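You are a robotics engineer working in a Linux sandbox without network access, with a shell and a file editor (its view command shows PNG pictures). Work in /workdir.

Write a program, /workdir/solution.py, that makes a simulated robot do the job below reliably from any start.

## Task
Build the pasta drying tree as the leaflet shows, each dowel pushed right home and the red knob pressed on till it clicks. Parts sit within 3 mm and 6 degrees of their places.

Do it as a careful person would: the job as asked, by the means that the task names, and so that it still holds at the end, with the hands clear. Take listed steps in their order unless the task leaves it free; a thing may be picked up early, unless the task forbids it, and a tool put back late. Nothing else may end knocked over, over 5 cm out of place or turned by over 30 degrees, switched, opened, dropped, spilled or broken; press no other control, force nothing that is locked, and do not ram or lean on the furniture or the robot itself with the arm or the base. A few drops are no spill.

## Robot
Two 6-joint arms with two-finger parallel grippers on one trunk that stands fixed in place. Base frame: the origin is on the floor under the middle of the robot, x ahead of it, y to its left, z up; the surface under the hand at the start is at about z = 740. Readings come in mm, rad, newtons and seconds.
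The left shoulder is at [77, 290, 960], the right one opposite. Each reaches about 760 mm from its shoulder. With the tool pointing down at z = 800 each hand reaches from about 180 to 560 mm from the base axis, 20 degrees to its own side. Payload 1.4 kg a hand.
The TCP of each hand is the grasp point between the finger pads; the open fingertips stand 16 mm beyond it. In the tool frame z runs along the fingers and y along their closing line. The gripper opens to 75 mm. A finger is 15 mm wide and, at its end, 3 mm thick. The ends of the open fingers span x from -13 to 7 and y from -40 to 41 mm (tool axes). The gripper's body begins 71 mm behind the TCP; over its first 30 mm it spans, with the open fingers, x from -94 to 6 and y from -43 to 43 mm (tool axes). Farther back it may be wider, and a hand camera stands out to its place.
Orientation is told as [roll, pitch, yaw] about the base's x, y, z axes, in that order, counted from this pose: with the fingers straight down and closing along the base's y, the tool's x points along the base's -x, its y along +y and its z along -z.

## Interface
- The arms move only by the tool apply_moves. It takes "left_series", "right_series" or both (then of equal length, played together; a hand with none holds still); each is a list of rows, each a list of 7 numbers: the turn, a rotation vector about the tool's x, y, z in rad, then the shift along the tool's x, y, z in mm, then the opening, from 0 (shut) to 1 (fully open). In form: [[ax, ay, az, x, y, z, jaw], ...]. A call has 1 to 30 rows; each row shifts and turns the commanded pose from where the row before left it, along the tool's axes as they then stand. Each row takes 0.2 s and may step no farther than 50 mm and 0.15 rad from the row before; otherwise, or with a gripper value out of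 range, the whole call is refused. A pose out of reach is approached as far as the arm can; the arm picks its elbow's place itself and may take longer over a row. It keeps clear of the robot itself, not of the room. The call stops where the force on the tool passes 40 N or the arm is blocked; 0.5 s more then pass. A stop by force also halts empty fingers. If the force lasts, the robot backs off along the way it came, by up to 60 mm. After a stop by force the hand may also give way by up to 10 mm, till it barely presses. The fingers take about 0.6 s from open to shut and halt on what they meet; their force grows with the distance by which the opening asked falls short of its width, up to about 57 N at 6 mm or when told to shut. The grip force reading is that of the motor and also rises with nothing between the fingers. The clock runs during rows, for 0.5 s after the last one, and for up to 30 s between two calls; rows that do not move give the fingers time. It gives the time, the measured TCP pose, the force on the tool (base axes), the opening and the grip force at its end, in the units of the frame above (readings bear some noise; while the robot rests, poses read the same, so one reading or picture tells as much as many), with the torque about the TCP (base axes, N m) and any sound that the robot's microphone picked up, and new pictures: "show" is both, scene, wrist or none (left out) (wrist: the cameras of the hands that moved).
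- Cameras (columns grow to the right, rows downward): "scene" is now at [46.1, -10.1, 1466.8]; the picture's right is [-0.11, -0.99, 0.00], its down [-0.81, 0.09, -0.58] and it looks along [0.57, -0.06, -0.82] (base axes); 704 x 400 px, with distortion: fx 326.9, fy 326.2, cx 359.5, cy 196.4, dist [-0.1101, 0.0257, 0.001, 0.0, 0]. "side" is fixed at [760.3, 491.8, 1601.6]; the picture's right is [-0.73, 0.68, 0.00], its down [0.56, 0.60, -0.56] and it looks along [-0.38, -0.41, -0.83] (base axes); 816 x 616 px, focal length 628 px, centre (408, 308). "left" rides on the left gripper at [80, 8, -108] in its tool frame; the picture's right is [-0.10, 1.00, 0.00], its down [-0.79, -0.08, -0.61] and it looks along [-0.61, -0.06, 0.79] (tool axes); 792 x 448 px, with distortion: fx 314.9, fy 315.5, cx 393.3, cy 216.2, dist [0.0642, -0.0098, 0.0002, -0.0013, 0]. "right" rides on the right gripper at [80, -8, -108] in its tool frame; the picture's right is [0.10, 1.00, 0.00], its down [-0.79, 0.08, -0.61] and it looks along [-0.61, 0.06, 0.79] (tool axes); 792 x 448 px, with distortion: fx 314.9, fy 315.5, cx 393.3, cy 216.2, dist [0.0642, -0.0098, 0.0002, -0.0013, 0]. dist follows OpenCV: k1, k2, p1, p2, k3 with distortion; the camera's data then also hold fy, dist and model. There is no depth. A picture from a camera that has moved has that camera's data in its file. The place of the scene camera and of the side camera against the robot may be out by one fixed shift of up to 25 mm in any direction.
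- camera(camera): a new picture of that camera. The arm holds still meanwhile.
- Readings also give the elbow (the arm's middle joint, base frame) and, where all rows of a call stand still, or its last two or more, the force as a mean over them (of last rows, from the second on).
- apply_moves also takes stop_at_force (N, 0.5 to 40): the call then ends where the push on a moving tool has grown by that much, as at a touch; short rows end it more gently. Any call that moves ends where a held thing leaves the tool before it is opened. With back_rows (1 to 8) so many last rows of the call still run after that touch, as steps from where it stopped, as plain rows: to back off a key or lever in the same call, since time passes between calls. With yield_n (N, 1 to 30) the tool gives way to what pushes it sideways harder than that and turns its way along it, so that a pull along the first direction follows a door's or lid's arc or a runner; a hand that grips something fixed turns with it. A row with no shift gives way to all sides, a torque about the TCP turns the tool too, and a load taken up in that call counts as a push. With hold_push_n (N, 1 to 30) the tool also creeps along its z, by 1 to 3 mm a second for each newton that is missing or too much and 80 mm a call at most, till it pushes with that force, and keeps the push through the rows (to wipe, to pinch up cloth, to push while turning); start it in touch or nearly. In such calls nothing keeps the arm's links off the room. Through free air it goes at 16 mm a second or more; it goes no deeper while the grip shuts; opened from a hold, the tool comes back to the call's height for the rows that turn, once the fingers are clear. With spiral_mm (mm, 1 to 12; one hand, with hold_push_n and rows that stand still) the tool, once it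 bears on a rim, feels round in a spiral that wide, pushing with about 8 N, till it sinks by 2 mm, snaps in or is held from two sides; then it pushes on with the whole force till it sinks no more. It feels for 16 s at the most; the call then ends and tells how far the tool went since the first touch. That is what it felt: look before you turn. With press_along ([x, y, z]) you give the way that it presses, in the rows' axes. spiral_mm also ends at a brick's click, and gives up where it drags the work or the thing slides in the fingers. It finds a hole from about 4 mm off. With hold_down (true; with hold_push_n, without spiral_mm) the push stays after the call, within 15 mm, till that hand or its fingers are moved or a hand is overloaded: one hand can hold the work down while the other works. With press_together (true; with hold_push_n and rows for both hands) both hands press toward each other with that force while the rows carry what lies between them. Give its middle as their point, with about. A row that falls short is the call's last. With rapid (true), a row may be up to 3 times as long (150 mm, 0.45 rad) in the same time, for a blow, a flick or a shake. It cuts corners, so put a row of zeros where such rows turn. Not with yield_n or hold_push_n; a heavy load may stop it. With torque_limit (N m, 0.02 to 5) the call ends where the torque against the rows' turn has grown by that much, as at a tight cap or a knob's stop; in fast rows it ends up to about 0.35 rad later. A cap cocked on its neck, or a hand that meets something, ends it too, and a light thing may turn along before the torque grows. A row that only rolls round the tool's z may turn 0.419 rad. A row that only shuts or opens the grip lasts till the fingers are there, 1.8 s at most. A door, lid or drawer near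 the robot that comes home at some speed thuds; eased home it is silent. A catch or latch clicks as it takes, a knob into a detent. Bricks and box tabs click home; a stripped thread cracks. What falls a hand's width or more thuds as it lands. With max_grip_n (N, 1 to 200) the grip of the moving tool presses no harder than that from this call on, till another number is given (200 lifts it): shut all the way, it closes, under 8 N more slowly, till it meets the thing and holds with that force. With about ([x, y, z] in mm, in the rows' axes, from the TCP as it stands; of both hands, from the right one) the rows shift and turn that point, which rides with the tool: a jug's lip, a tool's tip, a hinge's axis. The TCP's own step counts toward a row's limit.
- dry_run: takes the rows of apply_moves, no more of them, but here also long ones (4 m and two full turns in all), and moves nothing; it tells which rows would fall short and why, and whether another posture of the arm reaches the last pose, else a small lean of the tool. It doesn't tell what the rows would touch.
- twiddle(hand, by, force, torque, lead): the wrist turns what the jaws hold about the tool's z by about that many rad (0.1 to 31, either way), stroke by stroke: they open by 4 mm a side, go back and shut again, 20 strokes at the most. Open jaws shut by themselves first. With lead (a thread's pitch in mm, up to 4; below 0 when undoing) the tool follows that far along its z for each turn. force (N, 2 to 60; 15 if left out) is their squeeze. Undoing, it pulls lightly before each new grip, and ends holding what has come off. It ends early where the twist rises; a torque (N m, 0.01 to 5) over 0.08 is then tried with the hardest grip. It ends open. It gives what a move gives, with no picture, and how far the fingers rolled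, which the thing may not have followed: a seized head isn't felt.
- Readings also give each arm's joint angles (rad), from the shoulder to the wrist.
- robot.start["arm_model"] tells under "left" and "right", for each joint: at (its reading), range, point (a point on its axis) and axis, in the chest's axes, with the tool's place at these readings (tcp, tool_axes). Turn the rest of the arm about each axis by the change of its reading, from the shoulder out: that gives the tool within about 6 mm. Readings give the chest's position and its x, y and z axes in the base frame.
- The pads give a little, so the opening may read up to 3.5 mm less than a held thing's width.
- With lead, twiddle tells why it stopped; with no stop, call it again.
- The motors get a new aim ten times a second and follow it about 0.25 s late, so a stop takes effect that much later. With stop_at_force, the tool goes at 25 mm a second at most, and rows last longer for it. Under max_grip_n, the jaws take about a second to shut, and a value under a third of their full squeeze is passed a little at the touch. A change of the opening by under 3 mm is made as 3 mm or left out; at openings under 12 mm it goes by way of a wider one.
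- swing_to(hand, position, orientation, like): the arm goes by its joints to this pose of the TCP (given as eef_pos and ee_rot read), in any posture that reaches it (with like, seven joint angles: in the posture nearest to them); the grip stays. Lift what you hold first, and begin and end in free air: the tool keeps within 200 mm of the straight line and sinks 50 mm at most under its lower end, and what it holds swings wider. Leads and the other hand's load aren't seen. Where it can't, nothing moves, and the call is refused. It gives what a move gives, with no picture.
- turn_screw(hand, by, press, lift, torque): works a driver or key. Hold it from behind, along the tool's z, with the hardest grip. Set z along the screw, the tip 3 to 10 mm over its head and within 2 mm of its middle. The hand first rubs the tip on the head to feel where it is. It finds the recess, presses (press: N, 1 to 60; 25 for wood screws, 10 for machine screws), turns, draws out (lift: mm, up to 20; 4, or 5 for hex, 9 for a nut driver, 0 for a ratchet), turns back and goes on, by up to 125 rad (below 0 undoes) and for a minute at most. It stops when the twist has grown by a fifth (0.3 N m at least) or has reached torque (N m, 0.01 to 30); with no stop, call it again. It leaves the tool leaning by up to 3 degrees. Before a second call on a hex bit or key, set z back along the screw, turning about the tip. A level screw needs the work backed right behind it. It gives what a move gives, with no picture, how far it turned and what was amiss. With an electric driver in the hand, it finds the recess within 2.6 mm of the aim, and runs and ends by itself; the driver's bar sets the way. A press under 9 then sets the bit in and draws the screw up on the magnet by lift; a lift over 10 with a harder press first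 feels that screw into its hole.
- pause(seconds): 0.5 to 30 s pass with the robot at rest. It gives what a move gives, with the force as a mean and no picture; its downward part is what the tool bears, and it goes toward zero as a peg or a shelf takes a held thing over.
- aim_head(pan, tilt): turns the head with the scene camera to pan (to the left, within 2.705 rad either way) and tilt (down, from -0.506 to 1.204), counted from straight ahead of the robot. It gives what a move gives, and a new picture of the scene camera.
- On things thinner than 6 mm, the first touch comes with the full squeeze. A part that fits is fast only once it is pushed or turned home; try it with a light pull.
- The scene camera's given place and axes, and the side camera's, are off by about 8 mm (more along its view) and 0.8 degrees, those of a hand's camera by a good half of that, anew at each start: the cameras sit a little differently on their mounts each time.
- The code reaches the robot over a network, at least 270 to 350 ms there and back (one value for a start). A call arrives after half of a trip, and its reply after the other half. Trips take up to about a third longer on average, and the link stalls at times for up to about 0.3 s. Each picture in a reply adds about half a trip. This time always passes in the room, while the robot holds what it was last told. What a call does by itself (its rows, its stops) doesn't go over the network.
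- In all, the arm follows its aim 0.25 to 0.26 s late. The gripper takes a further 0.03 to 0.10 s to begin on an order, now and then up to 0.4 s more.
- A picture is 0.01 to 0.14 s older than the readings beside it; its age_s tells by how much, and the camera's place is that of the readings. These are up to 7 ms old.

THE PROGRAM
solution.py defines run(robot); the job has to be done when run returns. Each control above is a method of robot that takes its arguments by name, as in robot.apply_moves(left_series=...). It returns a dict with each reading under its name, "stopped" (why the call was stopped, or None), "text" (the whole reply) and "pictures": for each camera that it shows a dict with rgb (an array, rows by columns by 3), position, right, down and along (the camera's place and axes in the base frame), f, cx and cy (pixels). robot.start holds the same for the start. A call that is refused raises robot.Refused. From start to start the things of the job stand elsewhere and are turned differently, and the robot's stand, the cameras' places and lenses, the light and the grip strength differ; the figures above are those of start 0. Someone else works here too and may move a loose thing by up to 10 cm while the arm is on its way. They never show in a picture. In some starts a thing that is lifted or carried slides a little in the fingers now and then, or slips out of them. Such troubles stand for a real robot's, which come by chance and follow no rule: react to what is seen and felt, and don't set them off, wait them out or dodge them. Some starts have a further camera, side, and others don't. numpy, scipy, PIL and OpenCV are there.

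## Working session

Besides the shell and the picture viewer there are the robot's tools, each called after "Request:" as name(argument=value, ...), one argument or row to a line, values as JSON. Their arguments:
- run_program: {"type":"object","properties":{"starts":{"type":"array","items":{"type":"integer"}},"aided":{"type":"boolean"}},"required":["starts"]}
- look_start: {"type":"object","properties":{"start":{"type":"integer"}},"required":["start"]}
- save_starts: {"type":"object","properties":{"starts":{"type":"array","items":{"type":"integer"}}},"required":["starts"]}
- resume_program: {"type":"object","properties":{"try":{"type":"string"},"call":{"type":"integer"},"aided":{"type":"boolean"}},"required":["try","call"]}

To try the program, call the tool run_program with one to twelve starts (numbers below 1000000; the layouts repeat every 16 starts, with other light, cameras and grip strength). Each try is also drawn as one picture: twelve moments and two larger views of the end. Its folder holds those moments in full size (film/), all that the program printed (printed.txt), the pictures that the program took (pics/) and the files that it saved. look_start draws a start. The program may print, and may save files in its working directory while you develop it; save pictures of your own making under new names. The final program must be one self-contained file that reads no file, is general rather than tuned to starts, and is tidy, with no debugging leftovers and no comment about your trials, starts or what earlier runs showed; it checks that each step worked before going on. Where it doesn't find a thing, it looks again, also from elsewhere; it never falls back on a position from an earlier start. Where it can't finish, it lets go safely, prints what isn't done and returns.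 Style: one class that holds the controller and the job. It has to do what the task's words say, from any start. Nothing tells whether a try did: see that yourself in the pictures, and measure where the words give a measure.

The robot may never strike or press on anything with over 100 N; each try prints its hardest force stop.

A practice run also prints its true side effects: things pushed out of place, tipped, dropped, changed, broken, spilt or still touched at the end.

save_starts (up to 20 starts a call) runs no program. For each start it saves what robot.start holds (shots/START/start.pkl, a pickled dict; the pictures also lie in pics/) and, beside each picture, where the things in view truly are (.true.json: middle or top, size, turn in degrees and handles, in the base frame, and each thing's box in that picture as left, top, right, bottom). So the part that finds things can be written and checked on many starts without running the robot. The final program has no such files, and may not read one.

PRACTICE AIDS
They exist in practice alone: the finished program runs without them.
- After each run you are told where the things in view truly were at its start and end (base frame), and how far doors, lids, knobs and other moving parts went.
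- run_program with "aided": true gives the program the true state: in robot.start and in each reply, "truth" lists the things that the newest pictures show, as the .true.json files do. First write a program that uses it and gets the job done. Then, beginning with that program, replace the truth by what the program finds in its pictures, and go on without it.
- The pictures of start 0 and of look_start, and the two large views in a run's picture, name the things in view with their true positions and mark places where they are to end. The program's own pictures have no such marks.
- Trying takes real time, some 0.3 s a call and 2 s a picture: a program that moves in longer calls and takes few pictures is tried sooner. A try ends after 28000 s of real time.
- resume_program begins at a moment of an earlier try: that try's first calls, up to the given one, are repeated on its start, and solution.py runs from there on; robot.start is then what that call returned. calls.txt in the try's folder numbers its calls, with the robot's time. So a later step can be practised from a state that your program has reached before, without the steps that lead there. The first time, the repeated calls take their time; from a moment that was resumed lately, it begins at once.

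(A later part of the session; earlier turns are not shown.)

View /tmp/m1.png

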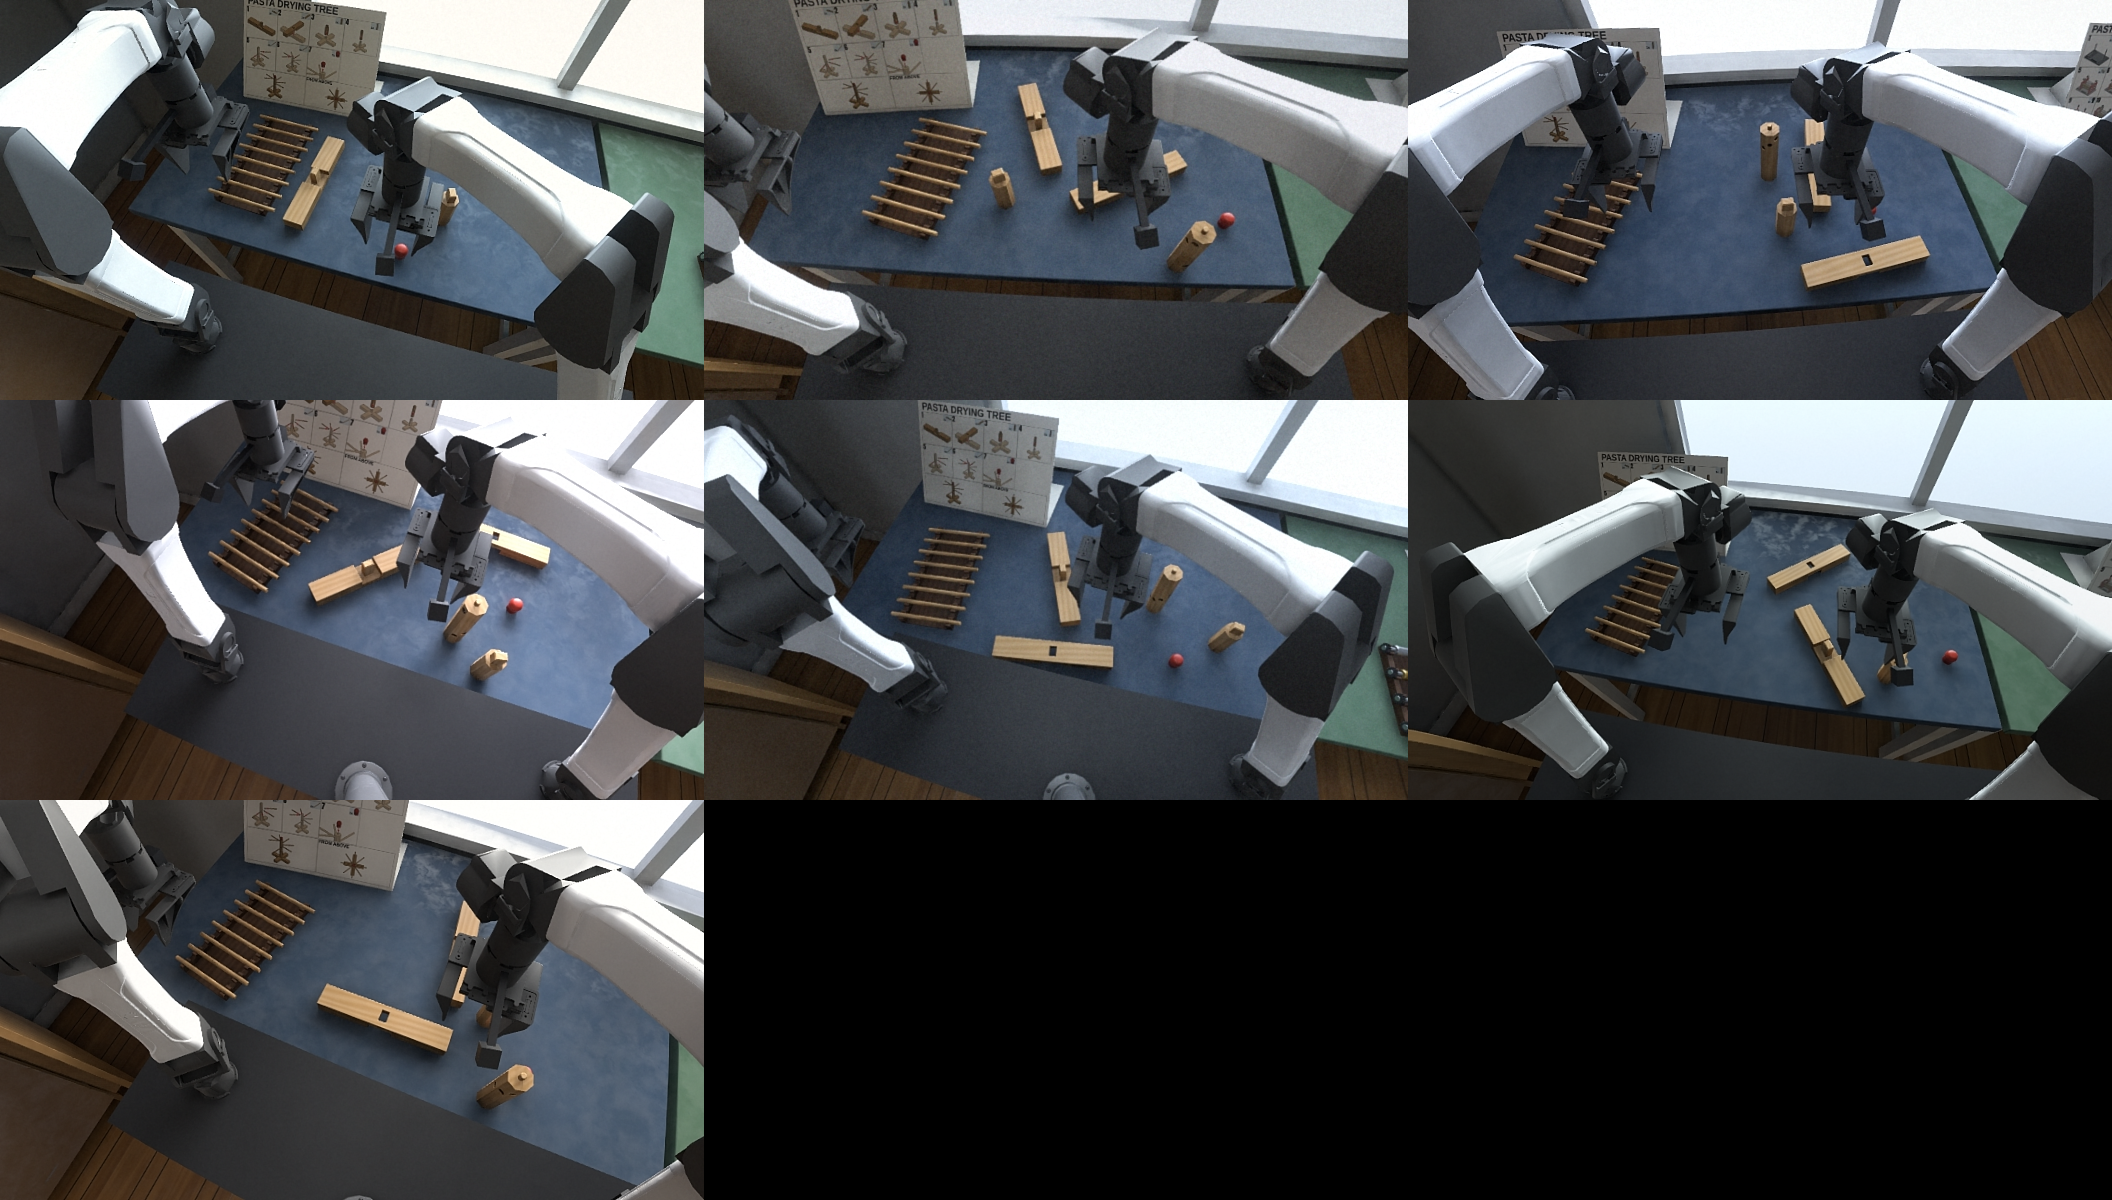

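Request:
look_start(
  start=1,
)

```text
clock: 0.0
left_eef_pos: [258.8, 465.6, 965.1]
left_ee_rot: [0.014, 0.006, 0.003]
left_wrist_force: [0.2, 0.7, 0.8]
left_moment: [0.0, -0.01, 0.01]
left_finger_gap: 74.9
left_finger_force: 0.1
left_joint angles: [-0.592, 0.082, 0.0, 1.799, 1.257, 1.585, -0.588]
left_elbow: [95.1, 323.1, 1222.9]
right_eef_pos: [300.0, -147.0, 966.1]
right_ee_rot: [0.007, 0.0, 0.0]
right_wrist_force: [-0.8, 0.4, -1.0]
right_moment: [-0.01, -0.01, 0.02]
right_finger_gap: 74.9
right_finger_force: 0.1
right_joint angles: [0.49, 0.19, 0.0, 1.672, 1.276, 1.566, 0.492]
right_elbow: [120.9, -267.0, 1219.3]
chest position: [0.0, 0.2, 959.9]
chest axes: [[1.0, 0.0, 0.0], [0.0, 1.0, 0.0], [0.0, 0.0, 1.0]]
head pan, tilt: [-0.223, 1.124]
pictures: runs/002_start1/pics/000_scene.png, runs/002_start1/pics/000_right.png, runs/002_start1/pics/000_left.png, runs/002_start1/pics/000_side.png
```

```bash
mkdir -p /workdir/dev; cd /workdir; cat > dev/base.py <<'E'
import numpy as np, cv2, pickle, json
from scipy.spatial.transform import Rotation as Rot
R0=np.diag([-1.,1,-1])
np.set_printoptions(precision=2,suppress=True,linewidth=200)
def rpy(r,p,y): return Rot.from_euler('xyz',[r,p,y]).as_matrix()@R0
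class B:
    def __init__(s,robot):
        s.r=robot; s.st=robot.start; s.jaw={'left':1.,'right':1.}; s.log=[]
    def pose(s,h): return np.array(s.st[h+'_eef_pos'],float), rpy(*s.st[h+'_ee_rot'])
    def rec(s,res):
        s.st=res; s.log.append(res); return res
    def rows(s,p0,Ra,p1,Rb,jaw,step=40,turn=0.13):
        rv=Rot.from_matrix(Ra.T@Rb).as_rotvec()
        n=int(max(1,np.ceil(np.linalg.norm(p1-p0)/step),np.ceil(np.linalg.norm(rv)/turn)))
        out=[];R=Ra
        for i in range(n):
            out.append(list(rv/n)+list(R.T@(p1-p0)/n)+[jaw]); R=R@Rot.from_rotvec(rv/n).as_matrix()
        return [[float(v) for v in r] for r in out]
    def go(s,h,p,R,show='none',**k):
        p=np.array(p,float)
        p0,Ra=s.pose(h)
        rows=s.rows(p0,Ra,p,R,s.jaw[h])
        while rows:
            s.rec(s.r.apply_moves(**{h+'_series':rows[:30]},show=show if len(rows)<=30 else 'none',**k)); rows=rows[30:]
        q,Q=s.pose(h)
        print(h,'go',p,'err',q-p,np.degrees(Rot.from_matrix(Q@R.T).as_rotvec()),s.st['stopped'],np.array(s.st[h+'_wrist_force']),'t',s.st['clock'])
    def save(s): pickle.dump(s.log,open('log.pkl','wb'))
E
cat dev/base.py > solution.py; cat >> solution.py <<'E'
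def run(robot):
    b=B(robot)
    print(robot.start['truth'])
    print([m for m in dir(robot) if not m.startswith('_')])
    for y in (400,295,190):
        b.go('left',[480,y,1020],rpy(0,-0.8,0))
        r=b.rec(robot.camera(camera='left'))
    print(r['text']); print(r.keys())
    for y in (190,295,400):
        b.go('left',[540,y,990],rpy(0,-0.9,0))
        r=b.rec(robot.camera(camera='left'))
    b.go('left',[500,295,930],rpy(0,-0.8,0))
    r=b.rec(robot.camera(camera='left'))
    print(robot.dry_run(left_series=[[0,0,0,0,0,500,1]])['text'])
    print(b.rec(robot.aim_head(pan=0.3,tilt=0.8))['text'])
    b.save()
E
```

```text
(no output)
```

Request:
run_program(
  starts=[12],
  aided=true,
)

```text
start 12: the program crashed; ended at 3 s after 2 calls; force stops 0; side effects: none; picture: runs/003_start12/film.png
truly, at the start (base frame, mm): pegged foot bar middle [382.0, 135.0, 768.0], turned 135.0 degrees; cross bar middle [582.0, -138.0, 755.0], turned 176.0 degrees; plain post middle [240.0, -167.0, 800.0], turned -77.0 degrees; drilled post middle [303.0, -93.0, 828.0], turned -100.0 degrees; dowel middle [278.0, 427.0, 761.0], turned -104.0 degrees; dowel middle [317.0, 417.0, 761.0], turned -104.0 degrees; dowel middle [356.0, 407.0, 761.0], turned -104.0 degrees; dowel middle [395.0, 398.0, 761.0], turned -104.0 degrees; dowel middle [433.0, 388.0, 761.0], turned -104.0 degrees; dowel middle [472.0, 378.0, 761.0], turned -104.0 degrees; dowel middle [511.0, 368.0, 761.0], turned -104.0 degrees; dowel middle [550.0, 358.0, 761.0], turned -104.0 degrees; top knob middle [411.0, -214.0, 758.0], turned -150.0 degrees; dowel rest middle [414.0, 393.0, 751.0], turned -104.0 degrees; leaflet middle [715.0, 295.0, 873.0], turned -93.0 degrees
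truly, at the end (base frame, mm): pegged foot bar middle [382.0, 135.0, 768.0], turned 135.0 degrees; cross bar middle [582.0, -138.0, 755.0], turned 176.0 degrees; plain post middle [240.0, -167.0, 800.0], turned -77.0 degrees; drilled post middle [303.0, -93.0, 828.0], turned -100.0 degrees; dowel middle [278.0, 427.0, 761.0], turned -104.0 degrees; dowel middle [317.0, 417.0, 761.0], turned -104.0 degrees; dowel middle [356.0, 407.0, 761.0], turned -104.0 degrees; dowel middle [395.0, 398.0, 761.0], turned -104.0 degrees; dowel middle [433.0, 388.0, 761.0], turned -104.0 degrees; dowel middle [472.0, 378.0, 761.0], turned -104.0 degrees; dowel middle [511.0, 368.0, 761.0], turned -104.0 degrees; dowel middle [550.0, 358.0, 761.0], turned -104.0 degrees; top knob middle [411.0, -214.0, 758.0], turned -150.0 degrees; dowel rest middle [414.0, 393.0, 751.0], turned -104.0 degrees; leaflet middle [715.0, 295.0, 873.0], turned -93.0 degrees
0], 'yaw': -77.0, 'tilt': 0, 'foot_top_z': [740.0, 861.0]}, {'name': 'drilled post', 'centre': [303.0, -93.0, 828.0], 'size': [40.0, 40.0, 177.0], 'yaw': -100.0, 'tilt': 0, 'foot_top_z': [740.0, 917.0]}, {'name': 'dowel', 'centre': [278.0, 427.0, 761.0], 'size': [190.0, 10.0, 10.0], 'yaw': -104.0, 'tilt': 0, 'foot_top_z': [756.0, 766.0]}, {'name': 'dowel', 'centre': [317.0, 417.0, 761.0], 'size': [190.0, 10.0, 10.0], 'yaw': -104.0, 'tilt': 0, 'foot_top_z': [756.0, 766.0]}, {'name': 'dowel', 'centre': [356.0, 407.0, 761.0], 'size': [190.0, 10.0, 10.0], 'yaw': -104.0, 'tilt': 0, 'foot_top_z': [756.0, 766.0]}, {'name': 'dowel', 'centre': [395.0, 398.0, 761.0], 'size': [190.0, 10.0, 10.0], 'yaw': -104.0, 'tilt': 0, 'foot_top_z': [756.0, 766.0]}, {'name': 'dowel', 'centre': [433.0, 388.0, 761.0], 'size': [190.0, 10.0, 10.0], 'yaw': -104.0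, 'tilt': 0, 'foot_top_z': [756.0, 766.0]}, {'name': 'dowel', 'centre': [472.0, 378.0, 761.0], 'size': [190.0, 10.0, 10.0], 'yaw': -104.0, 'tilt': 0, 'foot_top_z': [756.0, 766.0]}, {'name': 'dowel', 'centre': [511.0, 368.0, 761.0], 'size': [190.0, 10.0, 10.0], 'yaw': -104.0, 'tilt': 0, 'foot_top_z': [756.0, 766.0]}, {'name': 'dowel', 'centre': [550.0, 358.0, 761.0], 'size': [190.0, 10.0, 10.0], 'yaw': -104.0, 'tilt': 0, 'foot_top_z': [756.0, 766.0]}, {'name': 'top knob', 'centre': [411.0, -214.0, 758.0], 'size': [31.0, 31.0, 37.0], 'yaw': -150.0, 'tilt': 0, 'foot_top_z': [740.0, 777.0]}, {'name': 'dowel rest', 'centre': [414.0, 393.0, 751.0], 'size': [144.0, 308.0, 23.0], 'yaw': -104.0, 'tilt': 0, 'foot_top_z': [740.0, 763.0]}, {'name': 'leaflet', 'centre': [715.0, 295.0, 873.0], 'size': [420.0, 193.0, 265.0], 'yaw': -93.0, 'tilt': 0, 'foot_top_z': [740.0, 1005.0]}]
['Refused', 'start']
left go [ 480.  400. 1020.] err [ 0.5 -0.6 -1.7] [-0.08  0.63  0.15] None [ 0.   0.3 -0.5] t 2.1
Traceback (most recent call last):
  File "solution.py", line 33, in run
    b.go('left',[480,y,1020],rpy(0,-0.8,0))
    ~~~~^^^^^^^^^^^^^^^^^^^^^^^^^^^^^^^^^^^
  File "solution.py", line 21, in go
    p0,Ra=s.pose(h)
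          ~~~~~~^^^
  File "solution.py", line 9, in pose
    def pose(s,h): return np.array(s.st[h+'_eef_pos'],float), rpy(*s.st[h+'_ee_rot'])
                                   ~~~~^^^^^^^^^^^^^^
KeyError: 'left_eef_pos'
```

```bash
cd /workdir; sed -i "s/s.st=res; s.log.append(res); return res/s.st={**s.st,**res}; s.log.append(res); return res/" dev/base.py; sed -i "s/s.st=res; s.log.append(res); return res/s.st={**s.st,**res}; s.log.append(res); return res/; /print(robot.start\['truth'\])/d" solution.py; ls runs/003_start12 runs/003_start12/*; cat runs/003_start12/calls.txt
```

```text
runs/003_start12/calls.txt
runs/003_start12/film.png
runs/003_start12/printed.txt
runs/003_start12/solution.py

runs/003_start12:
calls.txt
film
film.png
pics
printed.txt
solution.py

runs/003_start12/film:
00_0s.png
01_0s.png
02_0s.png
03_0s.png
04_0s.png
05_0s.png
06_3s.png
07_3s.png
08_3s.png
09_3s.png
10_3s.png
11_3s.png

runs/003_start12/pics:
000_left.json
000_left.png
000_right.json
000_right.png
000_scene.json
000_scene.png
000_side.json
000_side.png
002_left.json
002_left.png
1 2.1 s apply_moves
2 2.5 s camera
```

Request:
run_program(
  starts=[12],
  aided=true,
)

```text
start 12: the program ran to its end; ended at 17 s after 16 calls; force stops 0; side effects: none; picture: runs/004_start12/film.png
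truly, at the start (base frame, mm): pegged foot bar middle [382.0, 135.0, 768.0], turned 135.0 degrees; cross bar middle [582.0, -138.0, 755.0], turned 176.0 degrees; plain post middle [240.0, -167.0, 800.0], turned -77.0 degrees; drilled post middle [303.0, -93.0, 828.0], turned -100.0 degrees; dowel middle [278.0, 427.0, 761.0], turned -104.0 degrees; dowel middle [317.0, 417.0, 761.0], turned -104.0 degrees; dowel middle [356.0, 407.0, 761.0], turned -104.0 degrees; dowel middle [395.0, 398.0, 761.0], turned -104.0 degrees; dowel middle [433.0, 388.0, 761.0], turned -104.0 degrees; dowel middle [472.0, 378.0, 761.0], turned -104.0 degrees; dowel middle [511.0, 368.0, 761.0], turned -104.0 degrees; dowel middle [550.0, 358.0, 761.0], turned -104.0 degrees; top knob middle [411.0, -214.0, 758.0], turned -150.0 degrees; dowel rest middle [414.0, 393.0, 751.0], turned -104.0 degrees; leaflet middle [715.0, 295.0, 873.0], turned -93.0 degrees
truly, at the end (base frame, mm): pegged foot bar middle [382.0, 135.0, 768.0], turned 135.0 degrees; cross bar middle [582.0, -138.0, 755.0], turned 176.0 degrees; plain post middle [240.0, -167.0, 800.0], turned -77.0 degrees; drilled post middle [303.0, -93.0, 828.0], turned -100.0 degrees; dowel middle [278.0, 427.0, 761.0], turned -104.0 degrees; dowel middle [317.0, 417.0, 761.0], turned -104.0 degrees; dowel middle [356.0, 407.0, 761.0], turned -104.0 degrees; dowel middle [395.0, 398.0, 761.0], turned -104.0 degrees; dowel middle [433.0, 388.0, 761.0], turned -104.0 degrees; dowel middle [472.0, 378.0, 761.0], turned -104.0 degrees; dowel middle [511.0, 368.0, 761.0], turned -104.0 degrees; dowel middle [550.0, 358.0, 761.0], turned -104.0 degrees; top knob middle [411.0, -214.0, 758.0], turned -150.0 degrees; dowel rest middle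 [414.0, 393.0, 751.0], turned -104.0 degrees; leaflet middle [715.0, 295.0, 873.0], turned -93.0 degrees
['Refused', 'start']
left go [ 480.  400. 1020.] err [ 0.1 -0.1 -1.5] [-0.08  0.57  0.03] None [-1.8 -0.9 -1.5] t 2.1
left go [ 480.  295. 1020.] err [ 0.7 -0.9 -0.8] [ 0.16 -0.06 -0.12] None [2.5 1.6 0.1] t 4.1
left go [ 480.  190. 1020.] err [0.  0.7 2.1] [-0.28 -0.74 -0.29] None [-1.4  0.4 -1.1] t 6.1
taken
dict_keys(['stopped', 'text', 'taken', 'truth', 'pictures'])
left go [540. 190. 990.] err [-2.4  0.6 -0.6] [0.18 0.86 0.39] None [-0.2  0.5  1.1] t 7.9
left go [540. 295. 990.] err [ 2.4  0.9 -1.4] [0.07 0.06 0.38] None [ 1.5 -0.7 -0.2] t 9.8
left go [540. 400. 990.] err [ 0.4 -0.3  3.5] [-0.18 -0.86 -0.11] None [-1.7 -1.  -1.1] t 11.7
left go [500. 295. 930.] err [-1.9  0.8 -4.4] [ 0.    0.86 -0.23] None [-0.7  0.7 -0.4] t 13.9
left hand would fall short: row 1 (row 1: the arm is stretched; short by 171.0 mm and 0.0 rad; no clear posture reaches the last pose from here)
clock: 16.4
left_eef_pos: [498.1, 295.7, 925.6]
left_ee_rot: [-0.002, -0.785, -0.005]
left_wrist_force: [0.2, 0.1, -0.1]
left_moment: [0.0, 0.01, 0.0]
left_finger_gap: 75.2
left_finger_force: 0.1
left_joint angles: [0.01, 0.171, 0.0, 2.018, 0.166, 1.573, 0.003]
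left_elbow: [124.9, 299.1, 1220.0]
right_eef_pos: [274.0, -6.2, 965.5]
right_ee_rot: [-0.003, -0.005, 0.001]
right_wrist_force: [0.5, 0.2, 0.7]
right_moment: [0.02, 0.0, 0.03]
right_finger_gap: 75.2
right_finger_force: 0.2
right_joint angles: [0.853, 0.466, 0.0, 1.306, 1.368, 1.578, 0.852]
right_elbow: [150.9, -196.0, 1196.1]
chest position: [-0.1, -0.0, 959.9]
chest axes: [[1.0, 0.0, 0.0], [0.0, 1.0, 0.0], [0.0, 0.0, 1.0]]
head pan, tilt: [0.3, 0.799]
```

```bash
cd /workdir; ls runs/004_start12/ runs/004_start12/pics | grep -v json | tr '\n' ' '; python3 -c "
from PIL import Image
import glob
fs=sorted(glob.glob('runs/004_start12/pics/0*_left.png'))[1:]
W=Image.new('RGB',(792*2,448*4))
for i,f in enumerate(fs): W.paste(Image.open(f).rotate(180),(792*(i%2),448*(i//2)))
W.save('/tmp/m.png')"
```

```text
runs/004_start12/: calls.txt film film.png log.pkl pics printed.txt solution.py  runs/004_start12/pics: 000_left.png 000_right.png 000_scene.png 000_side.png 002_left.png 004_left.png 007_left.png 009_left.png 011_left.png 014_left.png 016_left.png 018_scene.png 
```

View /tmp/m.png

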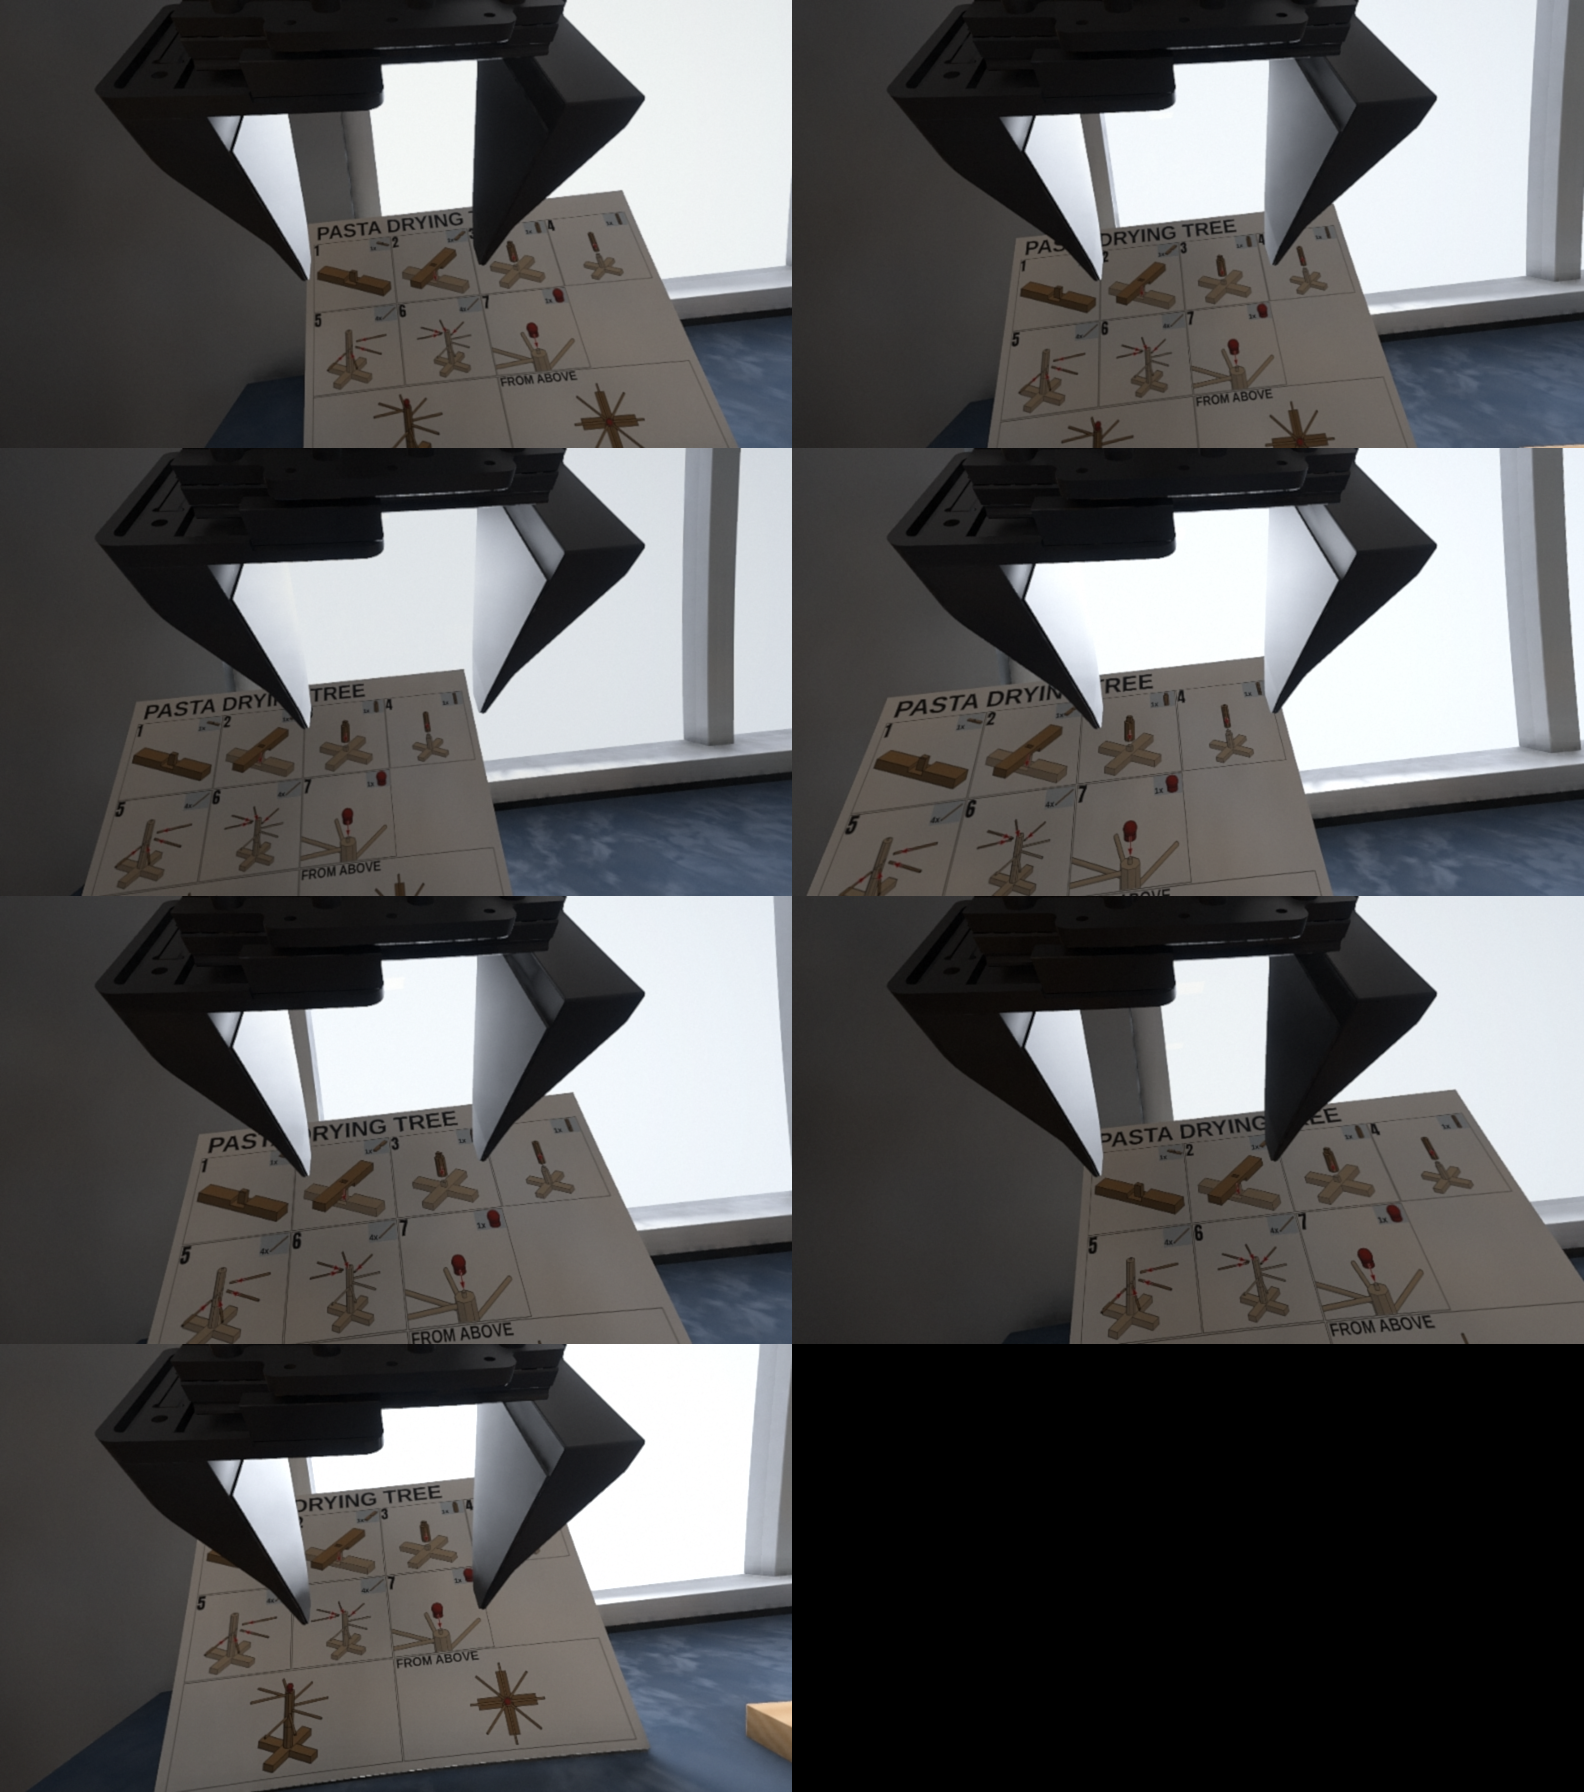

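```bash
cd /workdir; cat dev/base.py > solution.py; cat >> solution.py <<'E'
def run(robot):
    b=B(robot)
    for x,z,ys in ((660,980,(430,340,250,160)),(625,900,(200,330,430)),(580,840,(400,220))):
      for y in ys:
        b.go('left',[x,y,z],rpy(0,-0.7,0))
        r=b.rec(robot.camera(camera='left'))
    b.go('left',[450,300,950],rpy(0,-0.3,0))
    b.go('left',[350,140,860],rpy(0,0,0.75))
    b.rec(robot.camera(camera='left'))
    b.go('left',[340,140,810],rpy(0,-0.4,0))
    b.rec(robot.camera(camera='left'))
    b.go('left',[350,390,830],rpy(0,0,-0.24))
    b.rec(robot.camera(camera='left'))
    b.go('left',[350,390,950],rpy(0,0,-0.24))
    b.go('right',[310,-93,990],rpy(0,0,0))
    b.go('right',[320,-93,950],rpy(0,0,0))
    b.rec(robot.camera(camera='right'))
    b.go('right',[320,-93,990],rpy(0,0,0))
    b.go('right',[411,-214,990],rpy(0,0,0))
    b.go('right',[411,-214,810],rpy(0,0,0))
    b.rec(robot.camera(camera='right'))
    b.go('right',[560,-138,810],rpy(0,-0.3,0))
    b.rec(robot.camera(camera='right'))
    b.go('right',[560,-138,990],rpy(0,-0.3,0))
    b.go('right',[260,-200,990],rpy(0,0,0))
    b.go('right',[260,-200,900],rpy(0,0,0))
    b.rec(robot.camera(camera='right'))
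    b.save()
E
```

```text
(no output)
```

Request:
run_program(
  starts=[12],
  aided=true,
)

```text
start 12: the program ran to its end; ended at 48 s after 39 calls; force stops 0; side effects: none; picture: runs/005_start12/film.png
truly, at the start (base frame, mm): pegged foot bar middle [382.0, 135.0, 768.0], turned 135.0 degrees; cross bar middle [582.0, -138.0, 755.0], turned 176.0 degrees; plain post middle [240.0, -167.0, 800.0], turned -77.0 degrees; drilled post middle [303.0, -93.0, 828.0], turned -100.0 degrees; dowel middle [278.0, 427.0, 761.0], turned -104.0 degrees; dowel middle [317.0, 417.0, 761.0], turned -104.0 degrees; dowel middle [356.0, 407.0, 761.0], turned -104.0 degrees; dowel middle [395.0, 398.0, 761.0], turned -104.0 degrees; dowel middle [433.0, 388.0, 761.0], turned -104.0 degrees; dowel middle [472.0, 378.0, 761.0], turned -104.0 degrees; dowel middle [511.0, 368.0, 761.0], turned -104.0 degrees; dowel middle [550.0, 358.0, 761.0], turned -104.0 degrees; top knob middle [411.0, -214.0, 758.0], turned -150.0 degrees; dowel rest middle [414.0, 393.0, 751.0], turned -104.0 degrees; leaflet middle [715.0, 295.0, 873.0], turned -93.0 degrees
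truly, at the end (base frame, mm): pegged foot bar middle [382.0, 135.0, 768.0], turned 135.0 degrees; cross bar middle [582.0, -138.0, 755.0], turned 176.0 degrees; plain post middle [240.0, -167.0, 800.0], turned -77.0 degrees; drilled post middle [303.0, -93.0, 828.0], turned -100.0 degrees; dowel middle [278.0, 427.0, 761.0], turned -104.0 degrees; dowel middle [317.0, 417.0, 761.0], turned -104.0 degrees; dowel middle [356.0, 407.0, 761.0], turned -104.0 degrees; dowel middle [395.0, 398.0, 761.0], turned -104.0 degrees; dowel middle [433.0, 388.0, 761.0], turned -104.0 degrees; dowel middle [472.0, 378.0, 761.0], turned -104.0 degrees; dowel middle [511.0, 368.0, 761.0], turned -104.0 degrees; dowel middle [550.0, 358.0, 761.0], turned -104.0 degrees; top knob middle [411.0, -214.0, 758.0], turned -150.0 degrees; dowel rest middle [414.0, 393.0, 751.0], turned -104.0 degrees; leaflet middle [715.0, 295.0, 873.0], turned -93.0 degrees
left go [660. 430. 980.] err [-27.1  -9.6   5.6] [0.54 2.4  0.03] None [-1.9 -0.6 -0.1] t 2.6
left go [660. 340. 980.] err [-0.7 -0.2 -6.1] [-0.62  0.8  -0.34] None [-2.4  1.2 -0.8] t 4.7
left go [660. 250. 980.] err [ 0.2  0.8 -7.1] [-0.13  0.4   0.12] None [-2.1 -0.1 -0.8] t 6.7
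left go [660. 160. 980.] err [ 1.2 81.2  4. ] [-0.3  -0.98  0.14] None [-1.   1.   0.4] t 8.3
left go [625. 200. 900.] err [-2.3  0.5 -9.5] [ 0.22  1.09 -0.1 ] None [ 4.9 -1.   0.4] t 10.5
left go [625. 330. 900.] err [-2.6  0.8 -1.4] [0.31 0.52 0.66] None [-2.1 -0.6 -0.7] t 12.7
left go [625. 430. 900.] err [ 1.5 -1.8  7. ] [ 0.13 -0.8  -0.  ] None [-2.3 -1.1 -1.1] t 14.7
left go [580. 400. 840.] err [-0.2  1.7 -2.9] [-0.66  0.4  -0.55] None [ 4.5  0.  -0.8] t 16.7
left go [580. 220. 840.] err [ 0.9 -1.9  5. ] [ 0.04 -0.8  -0.19] None [-2.6  0.3 -0.2] t 19.1
left go [450. 300. 950.] err [ 0.3  0.  -7.1] [0.6  0.57 0.36] None [-0.5 -0.1 -0.4] t 21.5
left go [350. 140. 860.] err [1.  1.  6.9] [-0.25 -0.23  0.11] None [1.  0.5 0.7] t 23.7
left go [340. 140. 810.] err [-1.2 -1.3 -3. ] [-0.16  0.74 -0.07] None [ 0.8 -0.4 -0.3] t 26.6
left go [350. 390. 830.] err [ 0.2 -0.9  2.6] [ 0.09 -0.85 -0.06] None [-1.4 -0.3  0.1] t 29.4
left go [350. 390. 950.] err [ 0.6 -0.9 -3.1] [-0.18  0.46 -0.06] None [-2.  -0.7 -2.1] t 31.4
right go [310. -93. 990.] err [ 1.2  1.1 -2. ] [-0.   -0.23 -0.11] None [-2.  -1.2 -1.4] t 32.8
right go [320. -93. 950.] err [-1.7  0.1  4. ] [ 0.11 -0.29  0.  ] None [1.5 0.9 0.8] t 33.9
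right go [320. -93. 990.] err [ 0.2 -1.4 -1.8] [-0.29  0.23  0.29] None [-2.4 -1.7 -1.2] t 35.6
right go [ 411. -214.  990.] err [ 0.7 -2.4 -0.7] [-0.17 -0.11 -0.23] None [-3.   0.4 -1.1] t 37.3
right go [ 411. -214.  810.] err [0.2 0.7 2.2] [-0.23 -0.11 -0.  ] None [-0.2 -0.1  1. ] t 39.2
right go [ 560. -138.  810.] err [-2.2  2.6 -0.7] [0.77 0.29 0.41] None [ 1.7  0.5 -0.3] t 41.6
right go [ 560. -138.  990.] err [ -3.8   1.5 -82.2] [0.27 1.2  0.2 ] None [-2.3 -1.   0.4] t 43.5
right go [ 260. -200.  990.] err [ 3.1  1.1 -1.7] [-0.18 -1.37 -0.52] None [1.9 0.5 0.7] t 46.3
right go [ 260. -200.  900.] err [-2.6  1.1  2. ] [-0.17 -0.    0.11] None [-1.4 -0.6  0.1] t 47.7
```

```bash
cd /workdir; cat > dev/mont.py <<'E'
import sys,glob
from PIL import Image,ImageDraw
# usage: mont.py out cols scale rot files...
out,cols,sc,rot=sys.argv[1],int(sys.argv[2]),float(sys.argv[3]),int(sys.argv[4])
fs=sys.argv[5:]
ims=[Image.open(f).convert('RGB').rotate(rot) for f in fs]
ims=[i.resize((int(i.width*sc),int(i.height*sc)),Image.LANCZOS) for i in ims]
w=max(i.width for i in ims);h=max(i.height for i in ims)
W=Image.new('RGB',(w*cols,h*((len(ims)+cols-1)//cols)))
for k,(i,f) in enumerate(zip(ims,fs)):
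    ImageDraw.Draw(i).text((3,3),f.split('/')[-1],fill=(255,255,0))
    W.paste(i,(w*(k%cols),h*(k//cols)))
W.save(out)
E
d=$(ls -d runs/*|tail -1); ls $d/pics/*.png | tr '\n' ' '; python3 - <<E
from PIL import Image,ImageOps
import glob
fs=sorted(glob.glob('$d/pics/0*_left.png'))[1:10]
W=Image.new('RGB',(600*3,330*3))
for i,f in enumerate(fs): W.paste(ImageOps.autocontrast(Image.open(f).convert('RGB').rotate(180).crop((96,118,696,448))).point(lambda v:255*(v/255)**0.7),(600*(i%3),330*(i//3)))
W.save('/tmp/m.png')
E
```

```text
runs/005_start12/pics/000_left.png runs/005_start12/pics/000_right.png runs/005_start12/pics/000_scene.png runs/005_start12/pics/000_side.png runs/005_start12/pics/002_left.png runs/005_start12/pics/004_left.png runs/005_start12/pics/007_left.png runs/005_start12/pics/009_left.png runs/005_start12/pics/012_left.png runs/005_start12/pics/014_left.png runs/005_start12/pics/016_left.png runs/005_start12/pics/019_left.png runs/005_start12/pics/021_left.png runs/005_start12/pics/025_left.png runs/005_start12/pics/027_left.png runs/005_start12/pics/030_left.png runs/005_start12/pics/034_right.png runs/005_start12/pics/039_right.png runs/005_start12/pics/042_right.png runs/005_start12/pics/047_right.png 
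```

View /tmp/m.png

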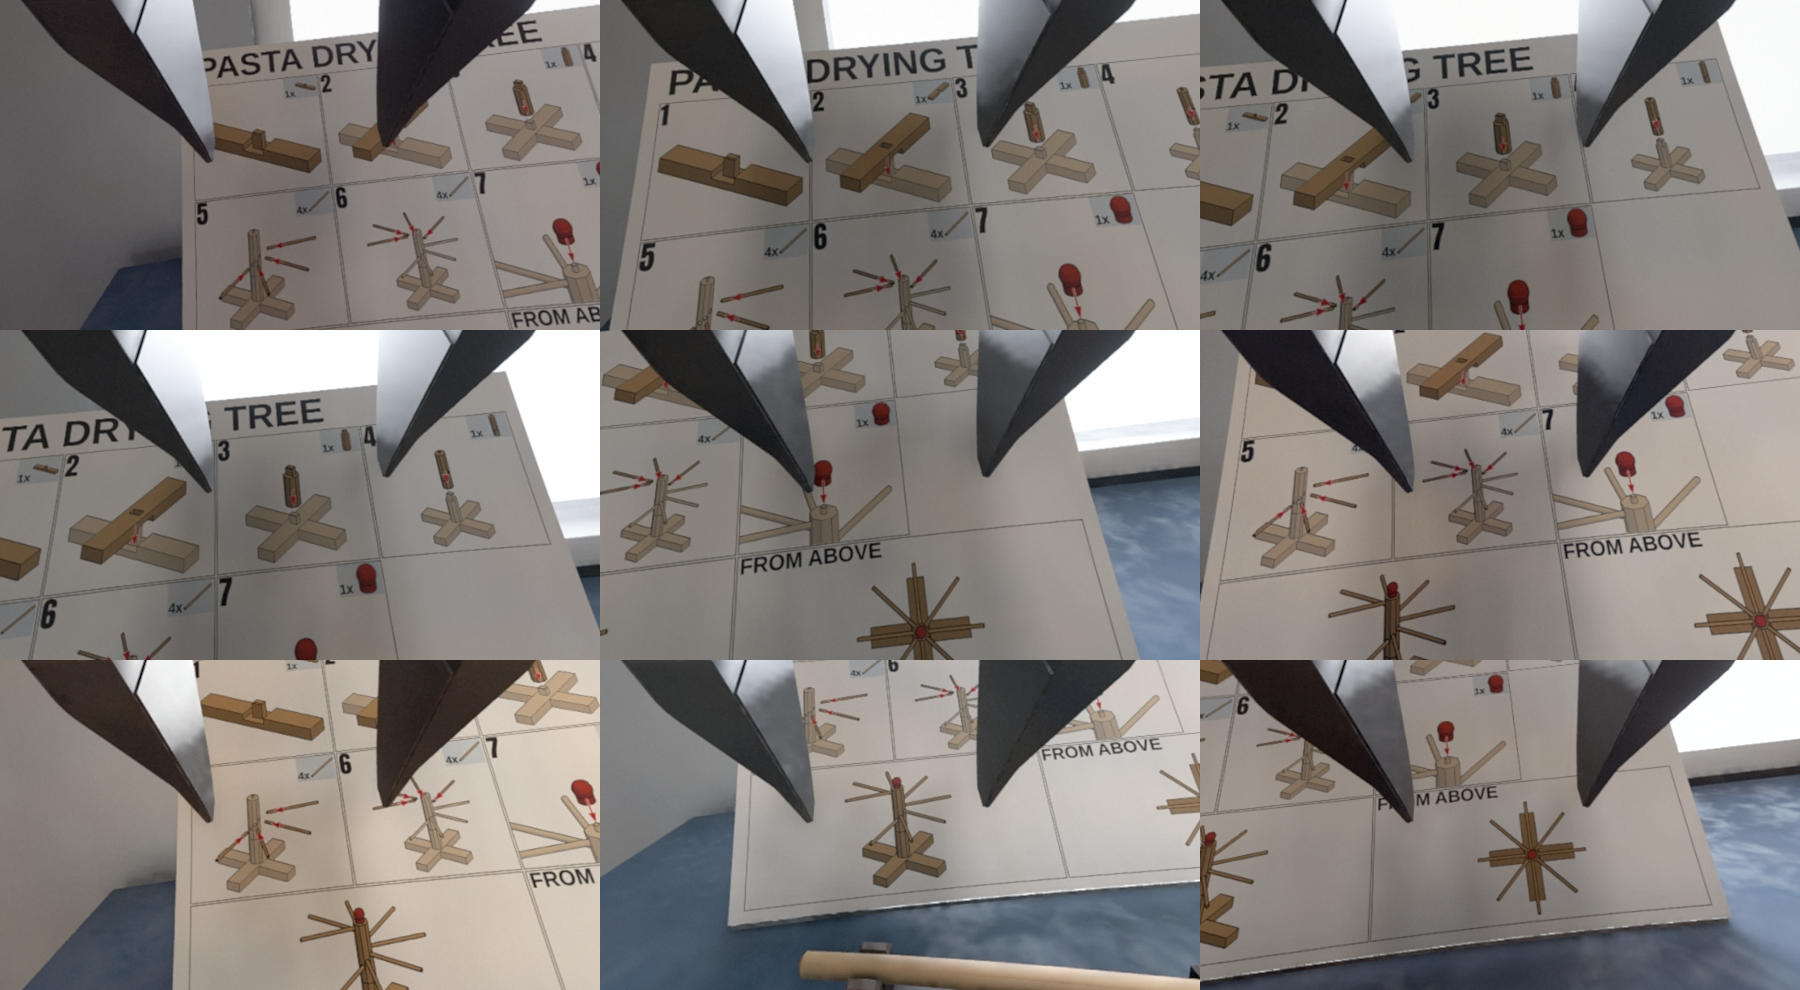

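```bash
cd /workdir; d=runs/005_start12/pics; python3 dev/mont.py /tmp/m.png 2 1 180 $d/025_left.png $d/027_left.png $d/030_left.png $d/034_right.png $d/039_right.png $d/042_right.png $d/047_right.png
```

```text
(no output)
```

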